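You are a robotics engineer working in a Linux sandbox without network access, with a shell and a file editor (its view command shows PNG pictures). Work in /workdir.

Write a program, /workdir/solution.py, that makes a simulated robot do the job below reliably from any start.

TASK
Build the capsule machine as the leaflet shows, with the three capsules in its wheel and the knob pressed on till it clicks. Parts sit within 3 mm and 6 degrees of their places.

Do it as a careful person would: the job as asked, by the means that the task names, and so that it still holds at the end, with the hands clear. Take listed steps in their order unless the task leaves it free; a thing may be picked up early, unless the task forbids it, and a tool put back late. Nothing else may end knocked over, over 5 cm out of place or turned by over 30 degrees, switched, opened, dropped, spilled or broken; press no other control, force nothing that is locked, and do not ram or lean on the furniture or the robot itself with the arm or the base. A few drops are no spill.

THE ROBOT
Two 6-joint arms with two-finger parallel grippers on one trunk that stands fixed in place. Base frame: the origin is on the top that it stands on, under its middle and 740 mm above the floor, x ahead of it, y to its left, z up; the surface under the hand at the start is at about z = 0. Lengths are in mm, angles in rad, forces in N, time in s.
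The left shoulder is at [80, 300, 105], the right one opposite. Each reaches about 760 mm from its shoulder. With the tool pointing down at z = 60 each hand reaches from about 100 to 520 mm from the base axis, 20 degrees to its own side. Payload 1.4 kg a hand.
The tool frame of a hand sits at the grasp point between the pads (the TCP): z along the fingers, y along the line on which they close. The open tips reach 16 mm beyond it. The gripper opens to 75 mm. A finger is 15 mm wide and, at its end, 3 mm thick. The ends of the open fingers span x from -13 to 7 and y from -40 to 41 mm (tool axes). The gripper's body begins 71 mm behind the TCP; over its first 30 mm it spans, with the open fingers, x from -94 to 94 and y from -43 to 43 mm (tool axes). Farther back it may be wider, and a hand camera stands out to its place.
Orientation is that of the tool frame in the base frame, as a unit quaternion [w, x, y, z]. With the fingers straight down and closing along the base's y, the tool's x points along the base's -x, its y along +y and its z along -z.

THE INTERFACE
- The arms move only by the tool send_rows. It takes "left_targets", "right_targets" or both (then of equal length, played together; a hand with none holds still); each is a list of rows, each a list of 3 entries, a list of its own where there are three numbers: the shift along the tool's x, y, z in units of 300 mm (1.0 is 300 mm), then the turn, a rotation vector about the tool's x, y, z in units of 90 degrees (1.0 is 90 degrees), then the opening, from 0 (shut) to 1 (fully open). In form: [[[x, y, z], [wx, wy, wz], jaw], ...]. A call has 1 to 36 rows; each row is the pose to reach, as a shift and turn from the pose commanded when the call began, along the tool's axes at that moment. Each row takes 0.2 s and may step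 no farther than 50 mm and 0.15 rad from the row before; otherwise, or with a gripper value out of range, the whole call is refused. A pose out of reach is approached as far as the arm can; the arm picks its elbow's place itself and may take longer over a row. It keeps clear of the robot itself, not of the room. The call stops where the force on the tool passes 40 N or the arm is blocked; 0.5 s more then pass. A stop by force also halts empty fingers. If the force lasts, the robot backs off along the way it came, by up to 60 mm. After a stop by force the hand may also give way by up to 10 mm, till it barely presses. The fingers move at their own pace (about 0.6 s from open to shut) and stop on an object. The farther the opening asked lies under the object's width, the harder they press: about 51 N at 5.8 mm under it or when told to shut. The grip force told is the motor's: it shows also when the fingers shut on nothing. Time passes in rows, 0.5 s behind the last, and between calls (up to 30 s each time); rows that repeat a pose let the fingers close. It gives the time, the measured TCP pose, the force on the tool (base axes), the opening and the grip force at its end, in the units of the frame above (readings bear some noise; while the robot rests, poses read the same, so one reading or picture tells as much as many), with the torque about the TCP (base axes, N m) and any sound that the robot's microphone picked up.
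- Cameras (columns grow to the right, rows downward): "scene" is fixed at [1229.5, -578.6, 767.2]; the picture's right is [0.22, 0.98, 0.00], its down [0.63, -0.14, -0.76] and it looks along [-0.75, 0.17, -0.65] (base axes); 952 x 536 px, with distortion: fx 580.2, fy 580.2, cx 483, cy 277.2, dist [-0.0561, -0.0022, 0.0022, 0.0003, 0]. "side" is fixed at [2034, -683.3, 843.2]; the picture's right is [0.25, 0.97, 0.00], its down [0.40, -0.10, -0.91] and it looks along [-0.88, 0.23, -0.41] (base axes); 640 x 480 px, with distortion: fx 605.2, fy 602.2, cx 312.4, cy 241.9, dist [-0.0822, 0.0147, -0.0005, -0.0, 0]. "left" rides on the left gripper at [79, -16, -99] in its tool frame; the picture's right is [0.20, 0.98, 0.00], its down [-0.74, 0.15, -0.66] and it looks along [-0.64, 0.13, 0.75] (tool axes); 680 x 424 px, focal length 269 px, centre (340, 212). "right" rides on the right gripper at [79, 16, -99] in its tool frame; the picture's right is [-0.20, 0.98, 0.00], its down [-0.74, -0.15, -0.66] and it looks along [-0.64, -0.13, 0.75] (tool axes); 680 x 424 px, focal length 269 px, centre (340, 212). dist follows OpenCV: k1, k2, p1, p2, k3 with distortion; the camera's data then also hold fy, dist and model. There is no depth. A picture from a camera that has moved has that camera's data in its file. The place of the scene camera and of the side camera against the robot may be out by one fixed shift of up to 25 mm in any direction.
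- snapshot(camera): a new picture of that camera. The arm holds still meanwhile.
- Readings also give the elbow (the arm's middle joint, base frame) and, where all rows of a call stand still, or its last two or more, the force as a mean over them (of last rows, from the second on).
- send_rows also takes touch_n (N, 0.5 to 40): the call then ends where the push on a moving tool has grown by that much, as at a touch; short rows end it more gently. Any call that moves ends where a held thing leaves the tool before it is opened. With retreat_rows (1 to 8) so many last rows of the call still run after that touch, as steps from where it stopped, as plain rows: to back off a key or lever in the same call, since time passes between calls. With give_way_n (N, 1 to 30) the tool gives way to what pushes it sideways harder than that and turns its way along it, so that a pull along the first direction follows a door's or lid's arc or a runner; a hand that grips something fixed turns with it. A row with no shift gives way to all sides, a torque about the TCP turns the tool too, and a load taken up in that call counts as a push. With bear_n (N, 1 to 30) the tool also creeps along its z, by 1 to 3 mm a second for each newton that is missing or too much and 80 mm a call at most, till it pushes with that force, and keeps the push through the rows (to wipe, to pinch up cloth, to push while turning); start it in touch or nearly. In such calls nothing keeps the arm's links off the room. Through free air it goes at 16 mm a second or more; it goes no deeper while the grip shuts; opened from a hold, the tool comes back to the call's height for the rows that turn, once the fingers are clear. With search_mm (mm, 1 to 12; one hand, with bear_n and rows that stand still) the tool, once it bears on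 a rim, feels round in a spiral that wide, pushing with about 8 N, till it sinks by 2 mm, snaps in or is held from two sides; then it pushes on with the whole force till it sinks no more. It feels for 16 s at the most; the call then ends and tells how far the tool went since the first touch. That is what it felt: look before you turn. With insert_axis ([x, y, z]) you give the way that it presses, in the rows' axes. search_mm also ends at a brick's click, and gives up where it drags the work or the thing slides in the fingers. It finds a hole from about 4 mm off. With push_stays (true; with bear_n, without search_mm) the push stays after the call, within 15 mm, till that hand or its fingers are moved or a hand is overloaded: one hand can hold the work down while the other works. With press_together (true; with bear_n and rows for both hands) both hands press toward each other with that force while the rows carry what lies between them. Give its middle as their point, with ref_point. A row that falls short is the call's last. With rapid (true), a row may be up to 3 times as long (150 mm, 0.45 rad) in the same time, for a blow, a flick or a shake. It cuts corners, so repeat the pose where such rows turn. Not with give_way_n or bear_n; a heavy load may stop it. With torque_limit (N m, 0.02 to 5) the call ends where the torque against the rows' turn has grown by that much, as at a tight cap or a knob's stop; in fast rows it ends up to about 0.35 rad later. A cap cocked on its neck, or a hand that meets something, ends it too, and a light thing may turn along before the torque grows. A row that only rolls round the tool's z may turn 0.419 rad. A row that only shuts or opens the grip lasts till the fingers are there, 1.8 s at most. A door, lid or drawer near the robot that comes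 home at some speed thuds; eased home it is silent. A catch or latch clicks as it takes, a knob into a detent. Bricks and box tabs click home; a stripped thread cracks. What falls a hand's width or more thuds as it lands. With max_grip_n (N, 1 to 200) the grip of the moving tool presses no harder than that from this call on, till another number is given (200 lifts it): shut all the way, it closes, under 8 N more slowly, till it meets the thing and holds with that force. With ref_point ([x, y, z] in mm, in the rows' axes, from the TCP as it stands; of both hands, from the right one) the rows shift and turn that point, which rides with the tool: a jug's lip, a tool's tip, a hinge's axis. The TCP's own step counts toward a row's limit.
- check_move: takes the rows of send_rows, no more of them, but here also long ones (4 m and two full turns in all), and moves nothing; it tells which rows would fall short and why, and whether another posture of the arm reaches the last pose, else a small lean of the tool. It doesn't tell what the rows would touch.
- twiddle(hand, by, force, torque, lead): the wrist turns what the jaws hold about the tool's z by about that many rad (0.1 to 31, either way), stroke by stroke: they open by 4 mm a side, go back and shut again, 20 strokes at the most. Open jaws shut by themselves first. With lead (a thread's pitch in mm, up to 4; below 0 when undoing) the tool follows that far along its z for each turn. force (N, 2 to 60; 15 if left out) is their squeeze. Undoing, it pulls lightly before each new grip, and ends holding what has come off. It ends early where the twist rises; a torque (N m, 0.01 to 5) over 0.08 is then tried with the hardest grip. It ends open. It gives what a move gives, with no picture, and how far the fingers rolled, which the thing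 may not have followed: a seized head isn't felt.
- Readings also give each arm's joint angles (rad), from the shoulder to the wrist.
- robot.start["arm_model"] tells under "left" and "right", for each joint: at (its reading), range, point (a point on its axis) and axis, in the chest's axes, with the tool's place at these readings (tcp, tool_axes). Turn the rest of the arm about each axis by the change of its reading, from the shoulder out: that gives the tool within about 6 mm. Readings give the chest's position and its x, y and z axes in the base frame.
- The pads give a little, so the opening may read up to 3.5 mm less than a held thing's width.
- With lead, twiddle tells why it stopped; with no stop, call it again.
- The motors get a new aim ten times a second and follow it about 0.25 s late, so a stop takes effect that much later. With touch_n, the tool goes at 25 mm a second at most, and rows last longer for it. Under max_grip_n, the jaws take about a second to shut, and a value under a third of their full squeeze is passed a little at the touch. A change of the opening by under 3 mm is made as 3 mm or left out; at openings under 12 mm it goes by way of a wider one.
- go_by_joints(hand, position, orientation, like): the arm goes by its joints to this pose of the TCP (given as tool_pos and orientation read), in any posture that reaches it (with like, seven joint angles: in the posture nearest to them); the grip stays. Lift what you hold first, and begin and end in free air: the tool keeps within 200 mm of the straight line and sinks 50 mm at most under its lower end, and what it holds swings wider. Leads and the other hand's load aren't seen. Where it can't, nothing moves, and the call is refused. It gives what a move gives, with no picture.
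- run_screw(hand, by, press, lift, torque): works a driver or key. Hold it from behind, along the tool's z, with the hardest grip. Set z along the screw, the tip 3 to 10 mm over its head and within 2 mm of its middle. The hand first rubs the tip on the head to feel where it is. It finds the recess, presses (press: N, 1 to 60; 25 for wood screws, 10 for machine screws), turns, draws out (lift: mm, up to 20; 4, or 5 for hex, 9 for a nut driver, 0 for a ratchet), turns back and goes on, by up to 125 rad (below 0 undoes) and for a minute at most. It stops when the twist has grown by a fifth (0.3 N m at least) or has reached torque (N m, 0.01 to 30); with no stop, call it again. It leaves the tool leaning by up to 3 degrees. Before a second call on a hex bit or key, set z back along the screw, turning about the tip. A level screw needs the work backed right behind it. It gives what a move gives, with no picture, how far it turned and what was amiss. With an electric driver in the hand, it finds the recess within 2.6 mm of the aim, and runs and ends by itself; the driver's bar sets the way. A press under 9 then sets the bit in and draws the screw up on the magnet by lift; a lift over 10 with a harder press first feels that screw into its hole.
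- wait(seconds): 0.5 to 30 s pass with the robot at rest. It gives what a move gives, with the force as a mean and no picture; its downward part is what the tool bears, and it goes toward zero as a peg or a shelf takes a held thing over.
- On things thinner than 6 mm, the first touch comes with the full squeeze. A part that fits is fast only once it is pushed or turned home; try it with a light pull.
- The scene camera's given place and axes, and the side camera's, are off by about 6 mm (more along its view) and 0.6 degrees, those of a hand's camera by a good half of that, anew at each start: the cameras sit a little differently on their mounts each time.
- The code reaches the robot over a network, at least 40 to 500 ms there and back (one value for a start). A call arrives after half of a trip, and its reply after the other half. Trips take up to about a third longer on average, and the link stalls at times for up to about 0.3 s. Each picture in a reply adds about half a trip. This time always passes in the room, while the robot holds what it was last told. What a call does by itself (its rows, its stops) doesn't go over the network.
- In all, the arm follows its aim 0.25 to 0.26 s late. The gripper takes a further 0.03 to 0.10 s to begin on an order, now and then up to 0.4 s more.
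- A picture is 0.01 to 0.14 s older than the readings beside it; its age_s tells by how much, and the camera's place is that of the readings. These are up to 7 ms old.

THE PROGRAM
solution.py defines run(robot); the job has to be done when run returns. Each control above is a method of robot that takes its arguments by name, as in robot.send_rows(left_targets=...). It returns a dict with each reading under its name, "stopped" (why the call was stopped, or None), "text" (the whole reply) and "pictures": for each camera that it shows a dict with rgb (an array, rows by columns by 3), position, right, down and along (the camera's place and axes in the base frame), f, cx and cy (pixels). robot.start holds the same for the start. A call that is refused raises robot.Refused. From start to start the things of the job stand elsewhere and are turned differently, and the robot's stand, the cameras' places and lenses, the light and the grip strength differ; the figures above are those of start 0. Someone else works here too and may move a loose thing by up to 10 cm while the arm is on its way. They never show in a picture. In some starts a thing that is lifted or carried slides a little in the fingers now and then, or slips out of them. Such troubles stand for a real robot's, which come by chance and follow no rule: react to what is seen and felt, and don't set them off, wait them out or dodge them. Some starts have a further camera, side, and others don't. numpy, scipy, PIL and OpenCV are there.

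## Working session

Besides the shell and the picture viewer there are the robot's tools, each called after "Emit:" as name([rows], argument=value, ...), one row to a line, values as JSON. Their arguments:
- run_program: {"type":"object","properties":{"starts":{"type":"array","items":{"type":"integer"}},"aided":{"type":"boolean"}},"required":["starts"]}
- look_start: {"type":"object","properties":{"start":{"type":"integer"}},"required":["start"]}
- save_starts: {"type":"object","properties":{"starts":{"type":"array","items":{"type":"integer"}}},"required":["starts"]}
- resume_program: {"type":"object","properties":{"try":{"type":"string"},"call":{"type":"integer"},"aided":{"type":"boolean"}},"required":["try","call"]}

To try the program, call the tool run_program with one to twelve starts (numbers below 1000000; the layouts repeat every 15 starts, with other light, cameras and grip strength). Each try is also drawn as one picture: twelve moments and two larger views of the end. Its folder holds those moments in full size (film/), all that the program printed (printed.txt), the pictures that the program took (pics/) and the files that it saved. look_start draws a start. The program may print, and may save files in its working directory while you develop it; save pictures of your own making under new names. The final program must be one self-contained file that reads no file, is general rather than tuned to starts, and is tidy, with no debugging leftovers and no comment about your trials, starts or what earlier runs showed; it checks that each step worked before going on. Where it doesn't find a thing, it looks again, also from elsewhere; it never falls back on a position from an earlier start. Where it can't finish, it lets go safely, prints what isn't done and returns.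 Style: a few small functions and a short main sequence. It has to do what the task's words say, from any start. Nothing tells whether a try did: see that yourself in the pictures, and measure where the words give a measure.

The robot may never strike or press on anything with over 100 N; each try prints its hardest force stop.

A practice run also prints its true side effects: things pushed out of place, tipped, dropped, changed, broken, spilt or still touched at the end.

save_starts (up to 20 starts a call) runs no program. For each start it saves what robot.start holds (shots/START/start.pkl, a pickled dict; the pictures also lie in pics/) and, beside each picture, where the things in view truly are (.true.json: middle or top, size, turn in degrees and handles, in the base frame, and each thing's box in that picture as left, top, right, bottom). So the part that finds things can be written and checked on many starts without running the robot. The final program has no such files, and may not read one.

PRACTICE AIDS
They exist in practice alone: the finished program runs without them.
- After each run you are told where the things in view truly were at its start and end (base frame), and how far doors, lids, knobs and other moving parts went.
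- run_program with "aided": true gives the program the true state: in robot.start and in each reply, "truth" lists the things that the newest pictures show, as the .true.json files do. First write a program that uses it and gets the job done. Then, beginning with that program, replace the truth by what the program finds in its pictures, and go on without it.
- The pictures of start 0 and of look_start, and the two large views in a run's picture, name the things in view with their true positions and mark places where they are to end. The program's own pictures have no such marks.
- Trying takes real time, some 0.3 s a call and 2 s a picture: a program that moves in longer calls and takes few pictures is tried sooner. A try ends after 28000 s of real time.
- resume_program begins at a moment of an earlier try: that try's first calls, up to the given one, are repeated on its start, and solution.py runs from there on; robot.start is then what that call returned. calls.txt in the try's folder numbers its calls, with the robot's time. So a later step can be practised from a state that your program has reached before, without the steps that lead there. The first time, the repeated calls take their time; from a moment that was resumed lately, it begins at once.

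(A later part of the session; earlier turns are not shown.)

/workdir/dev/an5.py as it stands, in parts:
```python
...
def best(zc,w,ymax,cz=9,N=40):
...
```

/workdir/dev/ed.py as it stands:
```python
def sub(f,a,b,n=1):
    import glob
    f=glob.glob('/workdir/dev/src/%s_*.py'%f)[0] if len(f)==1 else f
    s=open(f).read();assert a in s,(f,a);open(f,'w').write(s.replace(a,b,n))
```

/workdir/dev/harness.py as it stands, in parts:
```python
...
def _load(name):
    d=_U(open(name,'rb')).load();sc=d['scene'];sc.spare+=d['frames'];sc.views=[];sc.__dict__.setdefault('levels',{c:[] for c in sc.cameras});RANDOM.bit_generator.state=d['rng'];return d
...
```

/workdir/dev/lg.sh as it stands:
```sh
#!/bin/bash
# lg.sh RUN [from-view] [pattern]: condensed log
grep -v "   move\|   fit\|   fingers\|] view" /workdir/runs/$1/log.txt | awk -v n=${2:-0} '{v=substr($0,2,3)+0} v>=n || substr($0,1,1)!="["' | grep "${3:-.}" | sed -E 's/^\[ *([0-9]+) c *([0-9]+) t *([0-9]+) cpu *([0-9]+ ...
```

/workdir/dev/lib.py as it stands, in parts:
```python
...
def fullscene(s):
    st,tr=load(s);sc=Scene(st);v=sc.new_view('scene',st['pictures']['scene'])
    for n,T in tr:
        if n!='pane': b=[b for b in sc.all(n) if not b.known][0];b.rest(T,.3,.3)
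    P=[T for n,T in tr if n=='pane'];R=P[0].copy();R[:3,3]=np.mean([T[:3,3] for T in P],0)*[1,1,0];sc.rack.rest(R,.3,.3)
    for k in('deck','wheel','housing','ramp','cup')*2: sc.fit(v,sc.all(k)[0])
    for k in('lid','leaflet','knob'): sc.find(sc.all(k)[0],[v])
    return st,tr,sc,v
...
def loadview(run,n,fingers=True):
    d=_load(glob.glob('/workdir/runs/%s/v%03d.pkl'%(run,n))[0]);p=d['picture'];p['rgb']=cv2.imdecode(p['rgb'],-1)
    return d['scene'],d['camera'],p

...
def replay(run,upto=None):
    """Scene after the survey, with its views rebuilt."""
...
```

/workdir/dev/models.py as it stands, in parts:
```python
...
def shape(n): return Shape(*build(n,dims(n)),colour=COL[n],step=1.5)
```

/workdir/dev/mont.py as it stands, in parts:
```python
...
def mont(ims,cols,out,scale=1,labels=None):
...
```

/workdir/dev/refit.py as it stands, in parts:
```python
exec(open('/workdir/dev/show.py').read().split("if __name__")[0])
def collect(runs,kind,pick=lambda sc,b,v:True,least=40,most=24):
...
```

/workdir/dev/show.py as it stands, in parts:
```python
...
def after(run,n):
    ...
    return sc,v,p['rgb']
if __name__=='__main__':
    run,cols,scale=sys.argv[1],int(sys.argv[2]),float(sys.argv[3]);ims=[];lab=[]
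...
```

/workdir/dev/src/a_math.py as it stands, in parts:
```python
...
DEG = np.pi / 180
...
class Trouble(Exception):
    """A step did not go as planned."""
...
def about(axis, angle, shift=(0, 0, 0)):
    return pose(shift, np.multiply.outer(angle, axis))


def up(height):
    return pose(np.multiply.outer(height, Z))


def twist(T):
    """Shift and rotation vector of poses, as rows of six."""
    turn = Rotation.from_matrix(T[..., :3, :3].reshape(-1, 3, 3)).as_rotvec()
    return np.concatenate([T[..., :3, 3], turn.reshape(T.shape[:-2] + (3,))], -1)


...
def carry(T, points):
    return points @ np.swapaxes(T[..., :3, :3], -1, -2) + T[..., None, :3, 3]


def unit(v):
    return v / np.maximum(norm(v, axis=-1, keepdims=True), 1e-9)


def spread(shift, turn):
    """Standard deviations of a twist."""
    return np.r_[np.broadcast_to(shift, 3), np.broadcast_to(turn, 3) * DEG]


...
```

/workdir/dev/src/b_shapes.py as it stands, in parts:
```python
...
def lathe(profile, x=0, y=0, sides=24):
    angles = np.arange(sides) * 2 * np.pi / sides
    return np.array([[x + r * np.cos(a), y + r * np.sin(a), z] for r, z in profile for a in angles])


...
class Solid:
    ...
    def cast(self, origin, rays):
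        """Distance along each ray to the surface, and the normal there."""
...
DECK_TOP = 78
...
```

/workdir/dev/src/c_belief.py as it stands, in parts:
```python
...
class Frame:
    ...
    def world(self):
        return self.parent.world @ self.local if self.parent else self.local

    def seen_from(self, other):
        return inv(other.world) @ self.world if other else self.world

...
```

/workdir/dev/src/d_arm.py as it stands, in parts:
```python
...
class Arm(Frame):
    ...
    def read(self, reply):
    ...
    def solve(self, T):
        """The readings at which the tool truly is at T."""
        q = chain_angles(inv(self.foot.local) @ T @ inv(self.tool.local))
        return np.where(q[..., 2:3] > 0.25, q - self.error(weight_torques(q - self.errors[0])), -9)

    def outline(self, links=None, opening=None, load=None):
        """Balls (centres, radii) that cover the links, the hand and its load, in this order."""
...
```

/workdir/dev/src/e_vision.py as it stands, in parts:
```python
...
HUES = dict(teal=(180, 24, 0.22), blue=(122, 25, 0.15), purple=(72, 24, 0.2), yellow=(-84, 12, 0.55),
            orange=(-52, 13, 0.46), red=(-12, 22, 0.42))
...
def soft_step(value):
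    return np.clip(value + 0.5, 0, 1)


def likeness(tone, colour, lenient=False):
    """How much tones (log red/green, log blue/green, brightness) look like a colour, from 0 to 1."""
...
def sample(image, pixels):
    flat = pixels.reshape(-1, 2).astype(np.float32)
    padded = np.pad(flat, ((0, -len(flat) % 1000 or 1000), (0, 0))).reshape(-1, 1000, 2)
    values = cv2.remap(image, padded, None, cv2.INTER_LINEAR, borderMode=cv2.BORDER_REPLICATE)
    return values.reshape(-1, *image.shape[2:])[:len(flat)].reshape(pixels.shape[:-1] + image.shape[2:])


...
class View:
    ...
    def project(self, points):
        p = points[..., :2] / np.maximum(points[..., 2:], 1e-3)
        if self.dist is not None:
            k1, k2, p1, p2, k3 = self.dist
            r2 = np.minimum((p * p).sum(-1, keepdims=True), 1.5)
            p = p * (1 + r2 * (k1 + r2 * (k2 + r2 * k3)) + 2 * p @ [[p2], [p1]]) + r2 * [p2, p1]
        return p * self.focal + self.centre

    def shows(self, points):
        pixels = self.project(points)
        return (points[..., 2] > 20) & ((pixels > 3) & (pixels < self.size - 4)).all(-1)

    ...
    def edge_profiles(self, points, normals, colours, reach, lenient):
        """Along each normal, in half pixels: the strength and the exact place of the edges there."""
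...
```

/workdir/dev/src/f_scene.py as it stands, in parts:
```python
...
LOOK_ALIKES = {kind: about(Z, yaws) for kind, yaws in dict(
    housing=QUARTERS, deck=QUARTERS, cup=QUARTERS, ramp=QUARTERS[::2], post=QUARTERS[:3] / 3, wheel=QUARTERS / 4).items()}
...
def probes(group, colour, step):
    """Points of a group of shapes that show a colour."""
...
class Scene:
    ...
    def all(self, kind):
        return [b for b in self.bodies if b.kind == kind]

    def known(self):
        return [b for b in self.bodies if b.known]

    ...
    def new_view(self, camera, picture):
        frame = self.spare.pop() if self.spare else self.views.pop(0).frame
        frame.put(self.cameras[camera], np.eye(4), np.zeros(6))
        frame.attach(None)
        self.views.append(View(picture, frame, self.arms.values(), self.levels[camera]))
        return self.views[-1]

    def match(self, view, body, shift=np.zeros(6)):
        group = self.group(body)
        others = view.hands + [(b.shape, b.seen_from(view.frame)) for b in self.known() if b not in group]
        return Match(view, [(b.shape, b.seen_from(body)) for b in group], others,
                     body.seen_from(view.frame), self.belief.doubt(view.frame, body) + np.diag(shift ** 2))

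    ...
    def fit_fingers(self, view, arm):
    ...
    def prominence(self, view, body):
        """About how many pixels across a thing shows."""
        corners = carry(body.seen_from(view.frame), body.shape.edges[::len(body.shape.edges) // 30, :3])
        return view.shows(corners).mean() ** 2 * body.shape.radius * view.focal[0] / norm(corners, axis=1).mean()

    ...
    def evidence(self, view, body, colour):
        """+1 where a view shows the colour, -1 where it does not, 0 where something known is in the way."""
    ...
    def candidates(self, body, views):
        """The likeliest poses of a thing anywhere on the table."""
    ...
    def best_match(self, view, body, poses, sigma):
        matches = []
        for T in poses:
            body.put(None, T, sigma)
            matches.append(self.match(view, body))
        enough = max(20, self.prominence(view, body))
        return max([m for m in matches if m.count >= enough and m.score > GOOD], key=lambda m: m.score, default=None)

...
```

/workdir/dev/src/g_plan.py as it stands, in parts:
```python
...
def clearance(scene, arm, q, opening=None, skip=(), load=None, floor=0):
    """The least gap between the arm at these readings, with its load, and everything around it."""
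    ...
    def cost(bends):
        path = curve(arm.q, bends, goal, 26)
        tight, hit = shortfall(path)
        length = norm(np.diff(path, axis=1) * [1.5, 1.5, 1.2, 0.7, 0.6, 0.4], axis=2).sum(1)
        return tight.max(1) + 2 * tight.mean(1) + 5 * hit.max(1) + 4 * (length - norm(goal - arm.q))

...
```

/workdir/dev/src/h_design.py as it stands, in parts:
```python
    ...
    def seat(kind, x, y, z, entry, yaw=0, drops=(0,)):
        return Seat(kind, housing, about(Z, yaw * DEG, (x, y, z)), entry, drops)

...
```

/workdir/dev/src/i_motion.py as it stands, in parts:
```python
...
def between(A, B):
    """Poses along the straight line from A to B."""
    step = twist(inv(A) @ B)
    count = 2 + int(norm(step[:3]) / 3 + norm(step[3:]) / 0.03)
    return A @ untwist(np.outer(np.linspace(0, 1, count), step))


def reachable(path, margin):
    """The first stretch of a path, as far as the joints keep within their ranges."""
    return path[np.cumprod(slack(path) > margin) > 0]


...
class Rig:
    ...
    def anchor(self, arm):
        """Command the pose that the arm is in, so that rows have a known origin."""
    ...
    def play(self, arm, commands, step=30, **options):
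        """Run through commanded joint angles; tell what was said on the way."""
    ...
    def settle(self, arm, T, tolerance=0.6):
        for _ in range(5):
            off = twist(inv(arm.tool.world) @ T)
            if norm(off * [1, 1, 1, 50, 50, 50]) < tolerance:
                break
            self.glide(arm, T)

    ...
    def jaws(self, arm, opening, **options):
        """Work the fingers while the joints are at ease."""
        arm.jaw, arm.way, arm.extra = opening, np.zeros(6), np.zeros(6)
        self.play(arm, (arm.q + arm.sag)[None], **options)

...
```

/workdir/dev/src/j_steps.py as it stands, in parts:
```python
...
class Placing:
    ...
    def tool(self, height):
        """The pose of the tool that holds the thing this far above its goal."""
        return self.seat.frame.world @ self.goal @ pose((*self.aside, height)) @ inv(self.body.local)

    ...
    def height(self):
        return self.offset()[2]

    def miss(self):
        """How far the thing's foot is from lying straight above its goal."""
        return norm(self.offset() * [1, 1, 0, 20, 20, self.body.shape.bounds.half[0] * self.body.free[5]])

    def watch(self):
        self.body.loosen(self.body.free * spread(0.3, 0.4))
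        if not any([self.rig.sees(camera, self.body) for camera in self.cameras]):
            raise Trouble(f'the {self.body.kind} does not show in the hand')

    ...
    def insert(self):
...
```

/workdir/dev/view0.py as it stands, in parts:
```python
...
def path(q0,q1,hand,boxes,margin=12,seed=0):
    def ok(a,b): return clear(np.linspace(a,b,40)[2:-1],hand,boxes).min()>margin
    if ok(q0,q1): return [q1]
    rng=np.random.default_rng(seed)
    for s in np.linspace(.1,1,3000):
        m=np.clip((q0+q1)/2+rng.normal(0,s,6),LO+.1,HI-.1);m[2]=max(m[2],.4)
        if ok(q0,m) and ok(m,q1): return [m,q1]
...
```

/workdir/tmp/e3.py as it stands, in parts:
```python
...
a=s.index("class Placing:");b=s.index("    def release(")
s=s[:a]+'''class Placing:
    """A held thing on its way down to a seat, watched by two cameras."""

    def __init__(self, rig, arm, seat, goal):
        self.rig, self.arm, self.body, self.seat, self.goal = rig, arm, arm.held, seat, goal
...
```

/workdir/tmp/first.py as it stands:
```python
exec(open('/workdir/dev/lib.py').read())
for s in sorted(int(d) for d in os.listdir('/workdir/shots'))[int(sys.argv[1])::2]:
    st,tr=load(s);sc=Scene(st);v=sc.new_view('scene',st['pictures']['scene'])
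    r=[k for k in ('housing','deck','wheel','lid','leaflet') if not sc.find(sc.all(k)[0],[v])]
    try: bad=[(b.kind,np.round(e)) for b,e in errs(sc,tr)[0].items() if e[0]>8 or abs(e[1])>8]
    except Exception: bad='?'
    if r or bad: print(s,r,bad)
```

```bash
cd /workdir && dev/lg.sh 014_start6 34 "WATCH\|SINK\|GRASP" | head -24; awk '{v=substr($0,2,3)+0} v>=41 && v<=45' runs/014_start6/log.txt | grep "move\|fit" | sed -E 's/^\[[^]]*\] +//; s/ +/ /g' | cut -c1-130 | head -36
```

```text
37,137 GRASP off -0.4 0 0.5 0 -0.1 0 -> -0.4 0.1 0.5 -0.1 -0.1 0 open 43.2 50.7
40,147 WATCH ramp -13.2 -9.1 59.1 -5.6 3.3 -0.5 | m9 TRUE -12.6 -7.3 55.0 yaw -1.0
42,159 WATCH ramp -14.5 -12.7 59.4 -5.8 4.2 -0.7 | m9 TRUE -13.6 -10.8 55.0 yaw -1.0
44,171 WATCH ramp -15.1 -14.6 59.4 -5.9 4.8 -0.4 | m9 TRUE -14.5 -12.8 55.0 yaw -1.0
44,195 SINK ramp -7.3 -5.2 58.9 -1.3 1.4 -0.1 | m9 
46,197 WATCH ramp -6.9 -7.6 60.3 -1.6 1.6 0.3 | m9 TRUE -6.8 -6.4 59.0 yaw 0
48,200 WATCH ramp -15.4 -20.7 60.0 -6.5 4.7 -0.1 | m9 TRUE -15.0 -18.5 55.0 yaw -1.0
50,212 WATCH ramp -16.1 -21.9 60.3 -7.1 5.0 0.3 | m9 TRUE -14.5 -20.1 54.0 yaw 1.0
52,224 WATCH ramp -16.6 -22.9 60.3 -7.3 5.1 0.3 | m9 TRUE -15.3 -20.8 54.0 yaw 1.0
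52,248 SINK ramp -6.3 -6.9 59.5 -1.6 1.4 0 | m9 
54,250 WATCH ramp -6.8 -7.2 60.3 -1.6 1.5 0 | m9 TRUE -5.7 -5.9 59.0 yaw 1.0
56,253 WATCH ramp -17.0 -20.4 59.9 -6.5 4.8 0.1 | m9 TRUE -13.7 -18.1 55.0 yaw 1.0
58,265 WATCH ramp -17.5 -21.8 60.3 -7.1 5.2 0.2 | m9 TRUE -13.8 -19.5 54.0 yaw 1.0
60,277 WATCH ramp -18.0 -22.7 60.4 -7.3 5.4 0.2 | m9 TRUE -14.5 -20.1 54.0 yaw 1.0
60,301 SINK ramp -5.8 -6.1 59.6 -1.4 1.3 0 | m9 
62,303 WATCH ramp -6.3 -6.7 60.3 -1.5 1.4 0.1 | m9 TRUE -4.3 -6.0 59.0 yaw 1.0
64,306 WATCH ramp -13.1 -20.1 59.7 -6.6 4.9 -0.3 | m9 TRUE -12.2 -18.2 54.0 yaw 0
66,318 WATCH ramp -14.2 -21.5 60.3 -6.9 5.1 0.5 | m9 TRUE -13.0 -18.8 54.0 yaw 1.0
68,330 WATCH ramp -14.6 -22.4 60.2 -7.0 5.2 0.5 | m9 TRUE -14.5 -20.1 55.0 yaw 1.0
68,354 SINK ramp -5.3 -5.9 58.9 -1.3 1.3 0 | m9 
70,356 WATCH ramp -5.4 -7.1 60.3 -1.4 1.4 0 | m9 TRUE -6.5 -6.5 59.0 yaw 1.0
72,359 WATCH ramp -15.6 -21.7 59.9 -6.7 4.9 0.3 | m9 TRUE -13.7 -18.1 55.0 yaw 1.0
74,371 WATCH ramp -16.2 -23.0 60.3 -7.2 5.0 0.3 | m9 TRUE -14.5 -20.1 54.0 yaw 1.0
76,383 WATCH ramp -16.6 -23.8 60.4 -7.4 5.1 0.3 | m9 TRUE -15.3 -20.8 54.0 yaw 1.0
fit v41 housing True q0.73 n137 s1.5 | 0.1 -1.1 0.4 -0.2 0.0 0.2
fit v41 lid True q0.76 n305 s1.5 | -0.6 -0.2 -0.1 -0.0 0.1 -0.1
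fit v41 ramp True q0.74 n218 s0.6 | 0.0 -0.2 -0.0 -0.1 -0.0 -0.0
fit v42 lid None q0.00 n0 s0.0 | -0.0 0.0 0.0 -0.0 -0.0 0.0
fit v42 housing True q0.67 n179 s2.4 | -0.8 -0.1 0.2 0.0 0.1 -0.0
fit v42 knob True q0.84 n45 s0.9 | -0.3 0.0 -0.1 -0.0 0.0 0.0
fit v42 ramp True q0.64 n110 s1.9 | -0.2 0.3 0.4 -0.1 -0.1 -0.0
move r 45 to [ 419. -217. 52.] miss [16.8 -0.7 41.8] [-0.7 -4.5 -2.5 -0.3 -0.5 0.1] F [-1. 0. 2.] open 43.2
move r 45 to [ 419. -217. 52.] miss [17. -0.3 41.8] [-0.5 -4.5 -2.5 -0.4 -0.2 0.1] F [-1. 0. 3.] open 43.2
move r 45 to [ 419. -217. 52.] miss [17.3 0.6 41.9] [-0.4 -4.5 -2.5 -0.5 -0.2 0.1] F [-2. 0. 2.] open 43.2
move r 45 to [ 419. -217. 52.] miss [17.3 0.6 41.9] [-0.4 -4.5 -2.5 -0.5 -0.2 0.1] F [-2. 0. 2.] open 43.2
move r 45 to [ 419. -217. 52.] miss [17.7 0.7 42.1] [-0.4 -4.5 -2.5 -0.6 -0.2 0.1] F [-1. -0. 2.] open 43.2
fit v43 housing True q0.73 n141 s1.8 | -0.0 0.1 0.1 -0.0 -0.0 0.1
fit v43 lid True q0.76 n305 s1.5 | -0.6 -0.2 -0.2 0.0 0.1 -0.1
fit v43 ramp True q0.75 n218 s0.6 | 0.1 -0.2 -0.1 0.0 -0.0 0.0
fit v44 lid None q0.00 n0 s0.0 | -0.0 0.0 0.0 0.0 0.0 0.0
fit v44 housing True q0.66 n180 s2.3 | 0.1 -0.3 -0.6 -0.1 -0.0 -0.0
fit v44 knob True q0.84 n45 s2.5 | -0.4 0.1 -0.4 -0.0 0.0 0.0
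fit v44 ramp True q0.64 n111 s1.7 | 0.2 0.4 0.3 -0.1 -0.0 0.0
move r 46 to [ 419. -217. 52.] miss [18.2 1.8 41.8] [-0.3 -4.4 -2.5 -0.8 -0.3 0.1] F [-1. 1. 3.] open 43.2
move r 46 to [ 419. -217. 52.] miss [18.6 1.2 41.9] [-0.4 -4.4 -2.5 -0.9 -0.3 0.1] F [-1. -0. 2.] open 43.2
move r 46 to [ 419. -217. 52.] miss [19. 1.3 42.1] [-0.4 -4.4 -2.5 -1. -0.3 0.1] F [-1. -0. 2.] open 43.2
move r 46 to [ 419. -217. 52.] miss [19. 1.3 42.1] [-0.4 -4.4 -2.5 -1. -0.3 0.1] F [-2. 0. 3.] open 43.2
move r 46 to [ 419. -217. 52.] miss [19.5 1.4 41.5] [-0.4 -4.3 -2.5 -1.1 -0.3 0.1] F [-1. -1. 2.] open 43.2
move r 49 to [ 419. -217. 49.] miss [19.7 2.6 44.7] [-0.3 -4.5 -3. -0.6 -0.5 0.1] F [-2. 0. 3.] open 43.2
move r 51 to [ 419. -217. 47.] miss [19.9 2.7 47.5] [-0.3 -4.7 -3.3 -0.2 -0.5 0.1] F [-2. 1. 2.] open 43.2
move r 53 to [ 419. -217. 46.] miss [20.6 2.8 48.3] [-0.3 -4.9 -3.2 -0.5 -0.5 0.1] F [-2. -1. 3.] open 43.2
move r 53 to [ 419. -217. 46.] miss [20.7 3.2 48.4] [-0.3 -4.9 -3.2 -0.5 -0.6 0.2] F [-3. 0. 2.] open 43.2
move r 53 to [ 419. -217. 46.] miss [21.2 3.3 48.6] [-0.3 -4.9 -3.2 -0.6 -0.6 0.1] F [-2. 1. 1.] open 43.2
move r 22 to [ 419. -217. 90.] miss [8.6 2. 5.3] [ 0.1 -0.5 -0.1 -2. 0.1 0.2] F [-2. 0. 0.] open 43.2
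move r 10 to [ 419. -217. 90.] miss [ 8.9 -0.6 4.4] [-0.2 -0.3 -0.3 -1.7 0.2 -0. ] F [-3. 1. 2.] open 43.2
move r 10 to [ 419. -217. 90.] miss [8. 1.8 4.6] [ 0.1 -0.1 -0.6 -1.3 0.1 -0.2] F [ 1. -1. 7.] open 43.2
move r 10 to [ 419. -217. 89.] miss [ 8.1 -0.8 4.8] [-0.2 -0.1 -0.6 -1.1 0.2 -0.2] F [ 1. 1. 11.] open 43.2
fit v45 housing True q0.74 n125 s1.7 | 0.1 2.5 -0.9 0.3 -0.2 -0.2
fit v45 lid True q0.79 n320 s1.6 | -0.7 -0.2 -0.4 0.0 0.1 -0.1
fit v45 ramp True q0.78 n218 s0.6 | 0.0 -0.2 -0.1 0.0 -0.0 0.1
```

```bash
cd /workdir && L(){ awk -v a=$2 -v b=$3 '{v=substr($0,2,3)+0} v>=a && v<=b' runs/$1/log.txt | grep "${4:-.}" | sed -E 's/^\[[^]]*\] +//; s/ +/ /g; s/-0\.0/0/g' | cut -c1-130; }; L 014_start0 125 128 "fit\|find\|view" | head -24; L 014_start6 174 177 "move\|capsule" | tail -14; python dev/show.py 014_start0 2 1.0 126o 127o 014_start6 176o 177o
```

```text
view scene
fit v125 housing True q0.66 n262 s1.8 | 0.2 -0.1 -0.1 0.0 0 0
fit v125 lid True q0.84 n295 s3.0 | 0.6 -0.3 0 0.0 0.0 0.0
fit v125 deck True q0.68 n332 s0.4 | 0 0 0.0 0.0 0.0 0.0
fit v125 wheel True q0.69 n381 s0.3 | 0.0 0 0.0 0.0 0 0
fit v125 lid True q0.85 n295 s2.0 | 0.2 -0.1 0 0.0 0.0 0.0
fit v125 knob True q0.85 n41 s0.4 | 0.0 0.0 0 0 0 0
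fit v125 capsule0 True q0.82 n52 s0.3 | 0 0.0 -0.1 0 0.0 0
fit v125 capsule1 True q0.82 n50 s0.2 | 0 0.0 -0.1 0.0 0.0 0.0
fit v125 capsule2 True q0.84 n56 s0.5 | 0.0 0.1 -0.1 0.0 0.0 0
view right
fit v126 lid True q0.84 n226 s1.5 | 0.9 -1.9 -0.9 -0.3 0 0.0
fit v126 wheel False q0.48 n261 s1.5 | 0.0 0 0 0.0 0.0 0.0
fit v126 housing True q0.70 n150 s3.7 | 1.6 -1.5 1.2 0.0 -0.3 -0.4
fit v126 deck True q0.51 n329 s1.3 | -0.7 0.5 0.7 0.1 0.1 0.2
view right
fit v127 lid True q0.83 n228 s2.4 | 1.0 1.4 1.8 0 -0.2 0.3
fit v127 wheel True q0.50 n249 s1.0 | 0.4 0.3 -0.4 0.1 0 0.0
fit v127 deck False q0.48 n313 s2.6 | 0 0.0 0.0 0 0.0 0
view scene
fit v128 housing True q0.68 n262 s1.3 | 0.1 0 0 0 0 0
fit v128 lid True q0.85 n295 s1.5 | 0.1 0 0 0.0 0.0 0.0
fit v128 wheel True q0.69 n381 s0.4 | 0.0 0 0.0 0.0 0 0.0
fit v128 lid True q0.85 n295 s1.2 | 0.1 0 0 0.0 0 0.0
move r 2 to [ 470. -563. 44.] miss [1.4 0.4 1.9] [ 0.1 0.1 -0.6 0.4 0.1 -0.1] F [-4. 1. -1.] open 55.8
move r 2 to [ 470. -563. 44.] miss [ 1.2 -0.9 1.8] [-0.1 -0. -0.3 -0. -0. -0.1] F [ 3. -0. 1.] open 55.8
fit v175 capsule1 True q0.79 n68 s0.6 | 0.1 0.1 0.6 0 0.0 0.0
move r 11 to [ 470. -563. 35.] miss [1.4 0.7 2.9] [ 0.1 -0.2 -0.4 0.3 -0.2 -0.1] F [0. 0. 1.] open 55.8
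move r 3 to [ 470. -563. 35.] miss [ 0.1 -0.6 -1.7] [-0.1 0. 0.3 -0.5 -0.1 -0.1] F [-1. -1. 2.] open 55.8
move r 2 to [ 470. -563. 35.] miss [ 1.1 0.5 -1.2] [ 0.1 0. 0.2 -0.4 -0.1 -0.1] F [-5. 2. -0.] open 55.8
move r 2 to [ 470. -563. 35.] miss [-0.1 -0.6 0.7] [-0.1 0. -0.3 0.2 -0.1 -0.1] F [-4. 2. -0.] open 55.8
fit v176 capsule1 True q0.78 n60 s0.7 | -0.6 0.4 -0.1 0.1 0.1 0
move r 13 to [ 470. -563. 23.] miss [0.4 0.9 0.6] [ 0.1 0.1 -0.3 0.3 -0.1 0.1] F [-0. 0. 2.] open 55.8
move r 1 to [ 470. -563. 23.] miss [-0.4 -0.6 -1.5] [-0.1 -0. 0.4 -0.5 0. 0.1] F [ 4. -1. -1.] open 55.8
move r 2 to [ 470. -563. 23.] miss [ 0.2 0.6 -1. ] [ 0.1 -0. 0.3 -0.3 0. 0.1] F [-2. 0. -2.] open 55.8
move r 1 to [ 470. -563. 23.] miss [-0.3 0.3 -0.5] [ 0. -0. 0.2 -0.1 0. 0.1] F [-1. 0. -1.] open 55.8
fit v177 capsule1 True q0.76 n52 s1.3 | 0.5 0.8 0.2 0.0 0.1 0.1
TROUBLE no grip on the capsule
```

View /workdir/tmp/a.png

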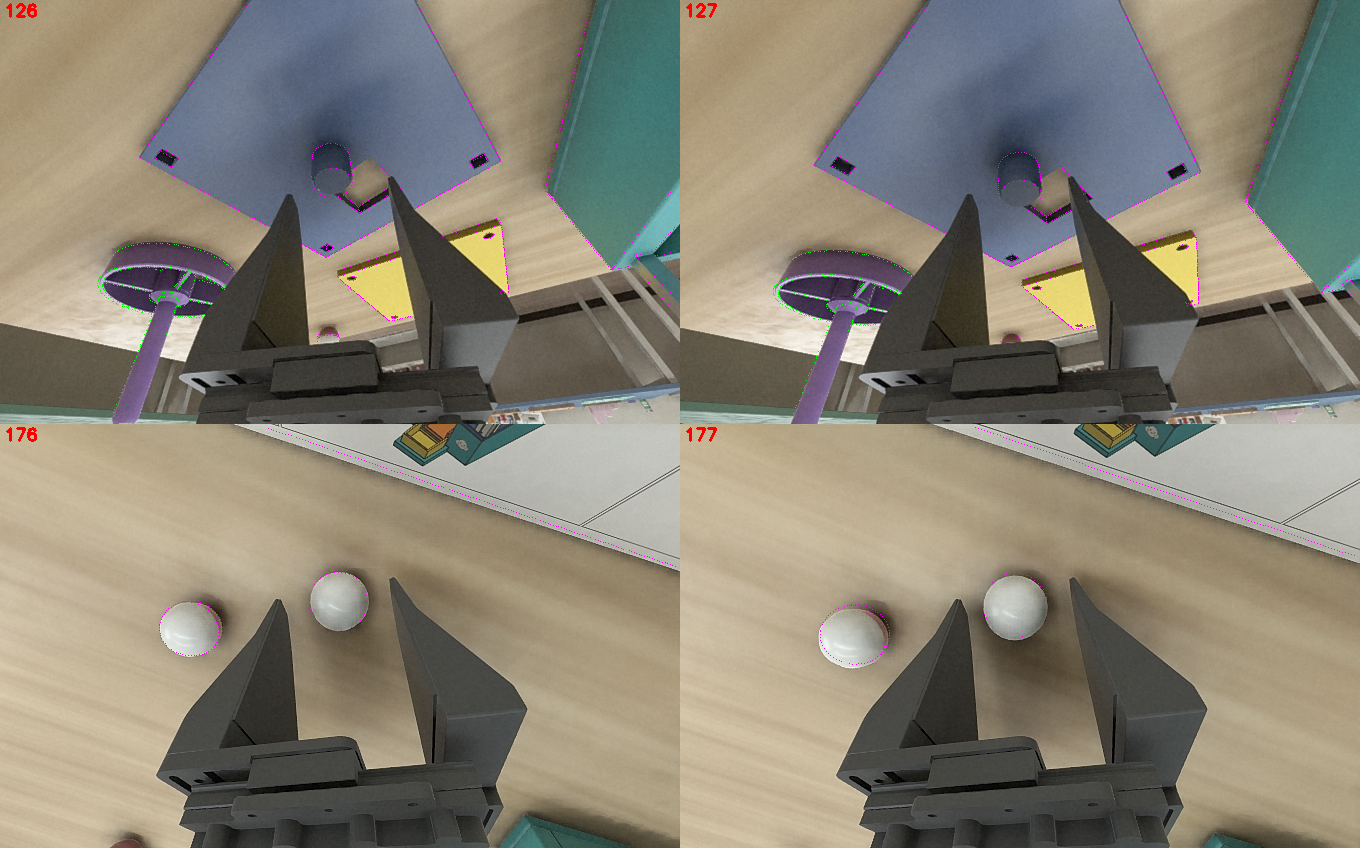

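```bash
cd /workdir && tail -4 runs/014_start6/calls.txt | cut -c1-330; ls runs/014_start6 | grep -v pkl; cat > tmp/q.py <<'EOF'
exec(open('/workdir/dev/show.py').read().split("if __name__")[0])
sc,v,rgb=after('014_start0',127)
for k in ('deck','wheel'):
    b=sc.all(k)[0];m=sc.match(v,b)
    p,nr,c=v.outline([(b.shape,m.pose)],m.others,700)
    px=v.project(p)
    for side,sg in ((0,-1),(1,1)):
        t=sample(v.tone,px+sg*2*nr)[c[:,side]==b.shape.colour]
        print(k,side,len(t),'hue',np.percentile(np.arctan2(t[:,1],t[:,0])/DEG,[10,30,50,70,90]).round(),'str',np.percentile(np.hypot(t[:,0],t[:,1]),[10,30,50,70,90]),'br',np.percentile(t[:,2],[10,50,90]))
    s,pl=v.edge_profiles(p,nr,c,5,True);best=(s*(np.abs(pl)<1)).max(1);both=(c==b.shape.colour).all(1)
    s0,pl=v.edge_profiles(p,nr,np.full(c.shape,None),5,True);b0=(s0*(np.abs(pl)<1)).max(1)
    print(m.quality,'inner',both.mean(),np.percentile(best[both],[25,50,75]),np.percentile(b0[both],[25,50,75]),'outer',np.percentile(best[~both],[25,50,75]),np.percentile(b0[~both],[25,50,75]),v.grain)
EOF
python tmp/q.py
```

```text
930 1449.0 s send_rows
931 1449.1 s snapshot
932 1450.6 s send_rows
933 1451.4 s send_rows
calls.txt
film
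film.png
log.txt
pics
printed.txt
solution.py
deck 0 292 hue [106. 116. 119. 122. 127.] str [0.09 0.11 0.14 0.15 0.22] br [0.17 0.72 0.83]
deck 1 118 hue [ -3. 116. 121. 123. 129.] str [0.08 0.12 0.14 0.17 0.25] br [0.15 0.51 0.76]
0.5021713 inner 0.30158730158730157 [0.05 0.2  0.37] [0.35 0.72 0.82] outer [0.07 0.08 0.23] [0.68 0.72 0.78] 1.7562505006790161
wheel 0 212 hue [28. 41. 49. 52. 55.] str [0.15 0.3  0.37 0.41 0.49] br [0.3  0.62 1.18]
wheel 1 176 hue [44. 49. 51. 53. 55.] str [0.27 0.35 0.41 0.47 0.55] br [0.31 0.5  1.03]
0.51822025 inner 0.6033057851239669 [0.09 0.36 0.78] [0.59 0.82 0.88] outer [0.17 0.29 0.89] [0.72 0.78 0.9 ] 1.7562505006790161
```

```bash
cd /workdir && cat > tmp/col.py <<'EOF'
exec(open('/workdir/dev/show.py').read().split("if __name__")[0])
D={}
def gather(sc,v,tag):
    K=known(sc,v)+v.hands
    for b in sc.known():
        if b.shape.colour in HUES and b.kind!='cup' and sc.prominence(v,b)>8:
            P=carry(b.seen_from(v.frame),probes([(b.shape,np.eye(4))],b.shape.colour,8));P=P[v.shows(P)]
            if len(P)<20: continue
            d,n,c=v.cast(unit(P),K);P=P[c==b.shape.colour]
            if len(P)<20: continue
            D.setdefault((b.shape.colour,tag),[]).append(np.median(sample(v.tone,v.project(P)),0))
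for s in sorted(int(d) for d in os.listdir('/workdir/shots')):
    st,tr,sc,v=fullscene(s);gather(sc,v,'scene')
for run in sorted(glob.glob('/workdir/runs/009_*')):
    sc=replay(run.split('/')[-1])
    for v in sc.views[1:]: gather(sc,v,'hand')
for run,N in (('014_start0',132),('014_start6',177)):
    for n in list(range(9,N,5)):
        sc,v,_=after(run,n);gather(sc,v,'close')
for k in sorted(D):
    t=np.array(D[k]);h=(np.arctan2(t[:,1],t[:,0])/DEG-HUES[k[0]][0]+180)%360-180
    print(k,len(t),HUES[k[0]],'dhue',np.percentile(h,[2,10,50,90,98]).round(),'str',np.percentile(np.hypot(t[:,0],t[:,1]),[2,10,50,90]))
EOF
python tmp/col.py
```

```text
('blue', 'close') 9 (122, 25, 0.15) dhue [-7. -5. -4.  1.  2.] str [0.04 0.07 0.19 0.29]
('blue', 'hand') 30 (122, 25, 0.15) dhue [-18.  -7.  -4.   1.   1.] str [0.12 0.18 0.24 0.29]
('blue', 'scene') 33 (122, 25, 0.15) dhue [-9. -9. -6. -4. -4.] str [0.2  0.21 0.26 0.29]
('orange', 'close') 42 (-52, 13, 0.46) dhue [-6. -6. -3.  5.  7.] str [0.62 0.64 0.75 0.91]
('orange', 'hand') 32 (-52, 13, 0.46) dhue [-6. -5. -1.  2.  6.] str [0.46 0.53 0.8  1.  ]
('orange', 'scene') 33 (-52, 13, 0.46) dhue [-6. -5. -5.  2.  4.] str [0.55 0.63 0.94 1.01]
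('purple', 'close') 8 (72, 24, 0.2) dhue [-22. -20. -15. -15. -14.] str [0.42 0.42 0.44 0.46]
('purple', 'hand') 33 (72, 24, 0.2) dhue [-23. -21. -16. -13. -13.] str [0.41 0.42 0.46 0.48]
('purple', 'scene') 33 (72, 24, 0.2) dhue [-16. -15. -14. -13. -12.] str [0.42 0.43 0.45 0.49]
('red', 'close') 22 (-12, 22, 0.42) dhue [-44. -33.   6.   9.  10.] str [0.18 0.25 0.86 1.  ]
('red', 'hand') 28 (-12, 22, 0.42) dhue [ 2.  3.  7. 10. 10.] str [0.49 0.72 0.88 0.99]
('red', 'scene') 30 (-12, 22, 0.42) dhue [ 8.  8.  9. 10. 10.] str [0.85 0.9  0.95 1.  ]
('teal', 'close') 46 (180, 24, 0.22) dhue [ 1.  3.  6. 14. 25.] str [0.49 0.53 0.64 0.93]
('teal', 'hand') 41 (180, 24, 0.22) dhue [-1.  0.  4. 11. 13.] str [0.47 0.54 0.62 0.72]
('teal', 'scene') 33 (180, 24, 0.22) dhue [-2. -1.  2.  5.  6.] str [0.57 0.58 0.69 0.74]
('yellow', 'close') 43 (-84, 12, 0.55) dhue [-2.  0.  3.  5.  9.] str [0.34 0.39 0.75 0.85]
('yellow', 'hand') 40 (-84, 12, 0.55) dhue [-4. -2.  2.  5.  7.] str [0.31 0.41 0.7  0.88]
('yellow', 'scene') 33 (-84, 12, 0.55) dhue [-0.  1.  2.  3.  3.] str [0.75 0.78 0.85 0.93]
```

```bash
cd /workdir && cat > tmp/e4.py <<'EOF'
import sys;sys.path.insert(0,'/workdir/dev')
from ed import sub
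sub('e',"""HUES = dict(teal=(180, 24, 0.22), blue=(122, 25, 0.15), purple=(72, 24, 0.2), yellow=(-84, 12, 0.55),
            orange=(-52, 13, 0.46), red=(-12, 22, 0.42))""","""HUES = dict(teal=(186, 28, 0.25), blue=(118, 26, 0.1), purple=(56, 26, 0.2), yellow=(-81, 13, 0.5),
            orange=(-53, 13, 0.46), red=(-5, 24, 0.42))""")
sub('e',"def likeness(tone, colour, lenient=False):","def likeness(tone, colour):")
sub('e',"""    like = soft_step((width + 11 * lenient - off) / 8) * soft_step((strength - least) / (0.3 * least))
    return np.maximum(like, 0.4 * lenient * soft_step((0.62 - bright) / 0.15))
""","""    return soft_step((width - off) / 8) * soft_step((strength - least) / (0.3 * least))
""")
sub('e',"colours, reach, lenient):","colours, reach, mercy):")
sub('e',"like = likeness(tone[k], colour, lenient)","like = likeness(tone[k], colour)")
sub('e',"0.1 + 0.9 * beside, 1 - 0.7 * beside)","mercy + (1 - mercy) * beside, 1 - 0.7 * beside)")
sub('e',"        self.close = norm(T[:3, 3]) < 300\n","        self.mercy = 0.3 if norm(T[:3, 3]) < 300 else 0.1\n")
sub('e',"self.reach, self.close)","self.reach, self.mercy)")
sub('i',"""        arm.jaw, arm.way, arm.extra = opening, np.zeros(6), np.zeros(6)
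        self.play(arm, (arm.q + arm.sag)[None], **options)""","""        if arm.way.any():
            arm.way, arm.extra = np.zeros((2, 6))
            self.play(arm, arm.q + arm.sag)
        arm.jaw = opening
        self.play(arm, arm.command, **options)""")
sub('i',"""        if free and np.abs(path[-1] - arm.q).max() > 2.5 * DEG:
            self.anchor(arm)
        elif free:""","""        if free and np.abs(path[-1] - arm.q).max() > 3 * DEG:
            self.anchor(arm)
            raise Trouble(f'the {arm.hand} arm is held up')
        if free:""")
sub('i','''        """Go to a pose above T, as high as asked or as can be, and keep the space down to T free."""
        scene, other = self.scene, self.scene.other(arm)
        column = reachable(arm.solve(between(T, up(height) @ T)), 0.03)
        if len(column) < 2:
            raise Trouble(f'out of reach for the {arm.hand} arm')
        ends = column[[0, -1]]
''','''        """Go to a pose in the clear above T, at least this high if possible, and keep the space down to T free."""
        scene, other = self.scene, self.scene.other(arm)
        column = reachable(arm.solve(up(np.arange(0, height + 80, 4)) @ T), 0.03)
        if len(column) < 2:
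            raise Trouble(f'out of reach for the {arm.hand} arm')
        gap = clearance(scene, arm, column, skip=[other], load=arm.held)
        clear = (gap > min(13, gap.max() - 2)) & (np.arange(len(column)) >= min(height / 4, len(column) - 1))
        ends = column[[0, clear.argmax() if clear.any() else -1]]
''')
sub('j',"""        for _ in range(3):
            self.watch()
            if self.miss() < 1.5 and self.height() < self.mouth + 11:
                break
            self.rig.settle(self.arm, self.tool(self.mouth + 8), 1.2)
""","""        for _ in range(4):
            self.watch()
            if self.miss() < 1.5 and self.height() < self.mouth + 11:
                break
            if self.height() > self.mouth + 24:
                self.rig.settle(self.arm, self.tool(self.height()), 1.2)
            self.rig.settle(self.arm, self.tool(self.mouth + 8), 1.2)
""")
sub('b',"DECK_TOP = 78\n","DECK_TOP = 78\n")
sub('h',"seat('wheel', 0, 0, DECK_TOP, 22)","seat('wheel', 0, 0, DECK_TOP + 2, 20)")
sub('j',"        rig.jaws(arm, pinch.opening)\n        raise Trouble(f'no grip on the {body.kind}')","        reading = arm.opening\n        rig.jaws(arm, pinch.opening)\n        raise Trouble(f'no grip on the {body.kind}: the fingers read {reading:.0f} mm')")
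EOF
python tmp/e4.py; (python tmp/first.py 0 & python tmp/first.py 1; wait) 2>&1 | tr '\n' ';'; dev/lg.sh 014_start9 0 "post.*True\|rack"; python dev/show.py 014_start9 3 0.7 5o 6o 7o 8o 12o 13o
```

```text
12 ['leaflet'] [];13 ['leaflet'] [];8,21 find rack True 209.7 -117.5 0 0 0 130.2
8,21 find post0 True 132.8 -15.5 0 0 0 14.9
8,21 find post1 True 101.9 37.7 0 0 0 46.0
8,21 find post2 True 20.1 -76.5 0 0 0 -17.2
```

View /workdir/tmp/a.png

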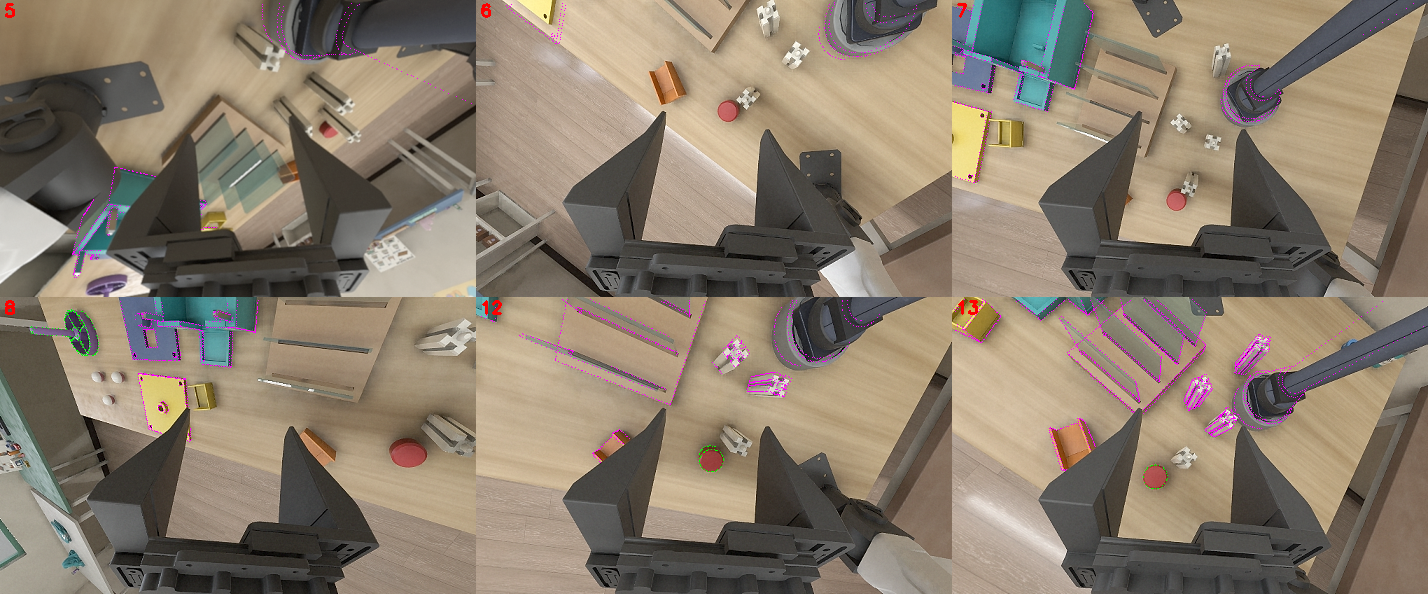

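```bash
cd /workdir && cat > tmp/p.py <<'EOF'
exec(open('/workdir/dev/show.py').read().split("if __name__")[0])
def views_at(run,n):
    """scene just before view n, with the earlier views rebuilt"""
    d=_load('/workdir/runs/%s/v%03d.pkl'%(run,n));sc=d['scene'];F=d['frames'];sc.spare=sc.spare[:-len(F)]
    for k,fr in zip(range(n-len(F),n),F):
        s0,cam,p=loadview(run,k);v=s0.new_view(cam,p)
        if cam!='scene' and not s0.arms[cam].held: s0.fit_fingers(v,s0.arms[cam])
        v.frame=fr;v.n=k;v.rgb=p['rgb'];sc.views.append(v)
    return sc
if __name__=='__main__':
    sc=views_at('014_start9',9);V=sc.views[-7:];b=sc.all('post')[3]
    print([T[:2,3].round() for T in sc.candidates(b,V)])
    T=about(Z,129*DEG,(173,84,0));ims=[]
    for v in V:
        P=carry(inv(v.frame.world)@T,np.array([[7,7,84],[-7,7,84],[7,-7,84],[-7,-7,84],[0,0,84.]]))
        if v.shows(P).all():
            e=sc.evidence(v,b,'ivory');x,y=v.project(P)[-1].astype(int)
            m=sc.best_match(v,b,T@LOOK_ALIKES['post'],spread([4,4,1.5],[.4,.4,8]));print(v.n,sample(e,v.project(P)),np.median(sample(v.tone,v.project(P)),0),m and (m.score,twist(v.frame.world@m.pose)))
            for im in (v.rgb[...,::-1],np.dstack([((e+1)*127).astype(np.uint8)]*3)): ims.append(cv2.resize(np.pad(im,((50,50),(50,50),(0,0)))[y:y+100,x:x+100],None,fx=2,fy=2))
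    mont(ims,8,'/workdir/tmp/a.png')
EOF
python tmp/p.py
```

```text
[array([  29., -276.]), array([-166., -207.]), array([ 689., -295.]), array([ 169., -367.]), array([-167., -206.])]
2 [0.23 0.36 0.53 0.92 0.83] [ 0.05 -0.12  1.26] (np.float64(0.7593163429474841), array([173.  ,  82.98,   0.19,  -0.  ,  -0.  ,   2.47]))
5 [-0. -0.  0.  0.  0.] [ 0.06 -0.15  1.87] (np.float64(0.67911996130373), array([172.46,  83.56,  -1.98,   0.  ,   0.  ,   2.23]))
6 [0.5  0.95 0.81 0.91 0.6 ] [ 0.03 -0.13  1.28] (np.float64(0.7267512498971335), array([171.71,  84.15,  -1.65,   0.  ,   0.  ,   2.25]))
7 [ 0.85  0.93  0.23  0.01 -0.23] [ 0.03 -0.12  1.3 ] (np.float64(0.7430338401098254), array([172.71,  84.57,  -1.8 ,  -0.  ,  -0.  ,   2.26]))
```

View /workdir/tmp/a.png

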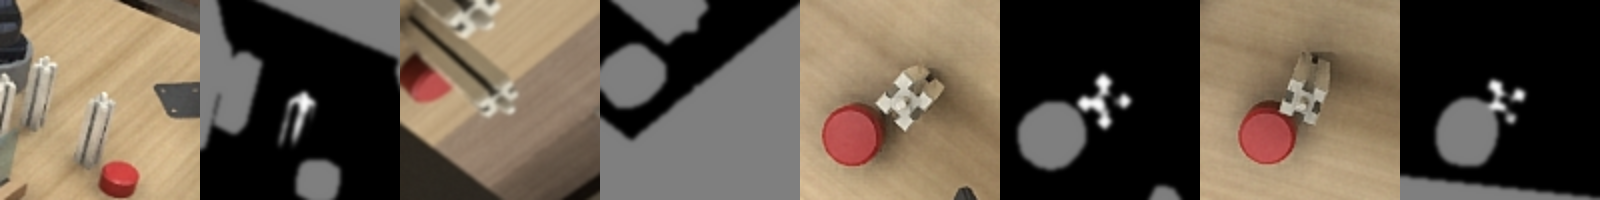

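```bash
cd /workdir && cat > tmp/p2.py <<'EOF'
exec(open('/workdir/tmp/p.py').read().split("if __name__=='__main__':\n    sc")[0])
sc=views_at('014_start9',9);V=sc.views[-7:];b=sc.all('post')[3]
_ev=evolve
def evolve(cost,places,*a):
    r=_ev(cost,places,*a);t=np.array([[172.5,84,2.25]]);d=norm(places[:,:2]-t[0,:2],axis=1)
    print(len(places),r.round(),cost(r[None]),'true',cost(t),'nearest',d.min(),d.argmin(),cost(places[d.argmin()][None]));return r
list(sc.candidates(b,V))
EOF
python tmp/p2.py
```

```text
633 [  29. -276.   -0.] [-0.01] true [0.09] nearest 2.304538063967064 538 [0.15]
616 [-166. -207.    0.] [-0.01] true [0.09] nearest 2.304538063967064 521 [0.15]
590 [ 689. -295.   -1.] [-0.01] true [0.09] nearest 2.304538063967064 495 [0.15]
556 [ 169. -367.   -0.] [-0.] true [0.09] nearest 2.304538063967064 461 [0.15]
510 [-167. -206.    0.] [-0.01] true [0.09] nearest 2.304538063967064 415 [0.15]
```

```bash
cd /workdir && cat > tmp/p3.py <<'EOF'
exec(open('/workdir/tmp/p.py').read().split("if __name__=='__main__':\n    sc")[0])
sc=views_at('014_start9',9);V=sc.views[-7:];b=sc.all('post')[3]
inside=probes([(b.shape,np.eye(4))],'ivory',5);inside[:,2]=84;T=about(Z,2.25,(172.5,84,0));print(np.abs(inside[:8,:2]))
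for v in V:
    e=sc.evidence(v,b,'ivory');P=carry(inv(v.frame.world)@T,inside);R=carry(inv(v.frame.world)@T,lathe([(25.6,84)],sides=12))
    print(v.n,v.shows(P).mean(),[round(float((sample(i,v.project(P))*v.shows(P)).mean()),2) for i in (e,cv2.morphologyEx(e,cv2.MORPH_CLOSE,np.ones((5,5))),cv2.dilate(e,np.ones((5,5))))],(sample(e,v.project(R))>0).mean(),v.project(P).mean(0))
EOF
python tmp/p3.py
```

```text
[[ 4.95  0.62]
 [ 4.95  4.95]
 [ 3.56  2.77]
 [ 3.98  3.98]
 [ 6.16  6.16]
 [ 6.7   6.7 ]
 [ 9.74  9.74]
 [10.35 10.35]]
2 1.0 [0.39, 0.4, 0.83] 0.08333333333333333 [676.68 192.02]
3 0.0 [0.0, 0.0, 0.0] 0.0 [-1780.69   339.57]
4 0.0 [0.0, 0.0, 0.0] 0.0 [-86.26 -97.01]
5 1.0 [-0.0, -0.0, 0.0] 0.0 [507.56 196.22]
6 1.0 [-0.2, -0.14, 0.5] 0.0 [384.79 142.1 ]
7 1.0 [-0.16, -0.09, 0.54] 0.0 [337.76 269.94]
8 0.7833333333333333 [-0.78, -0.78, -0.78] 0.0 [663.32 213.17]
```

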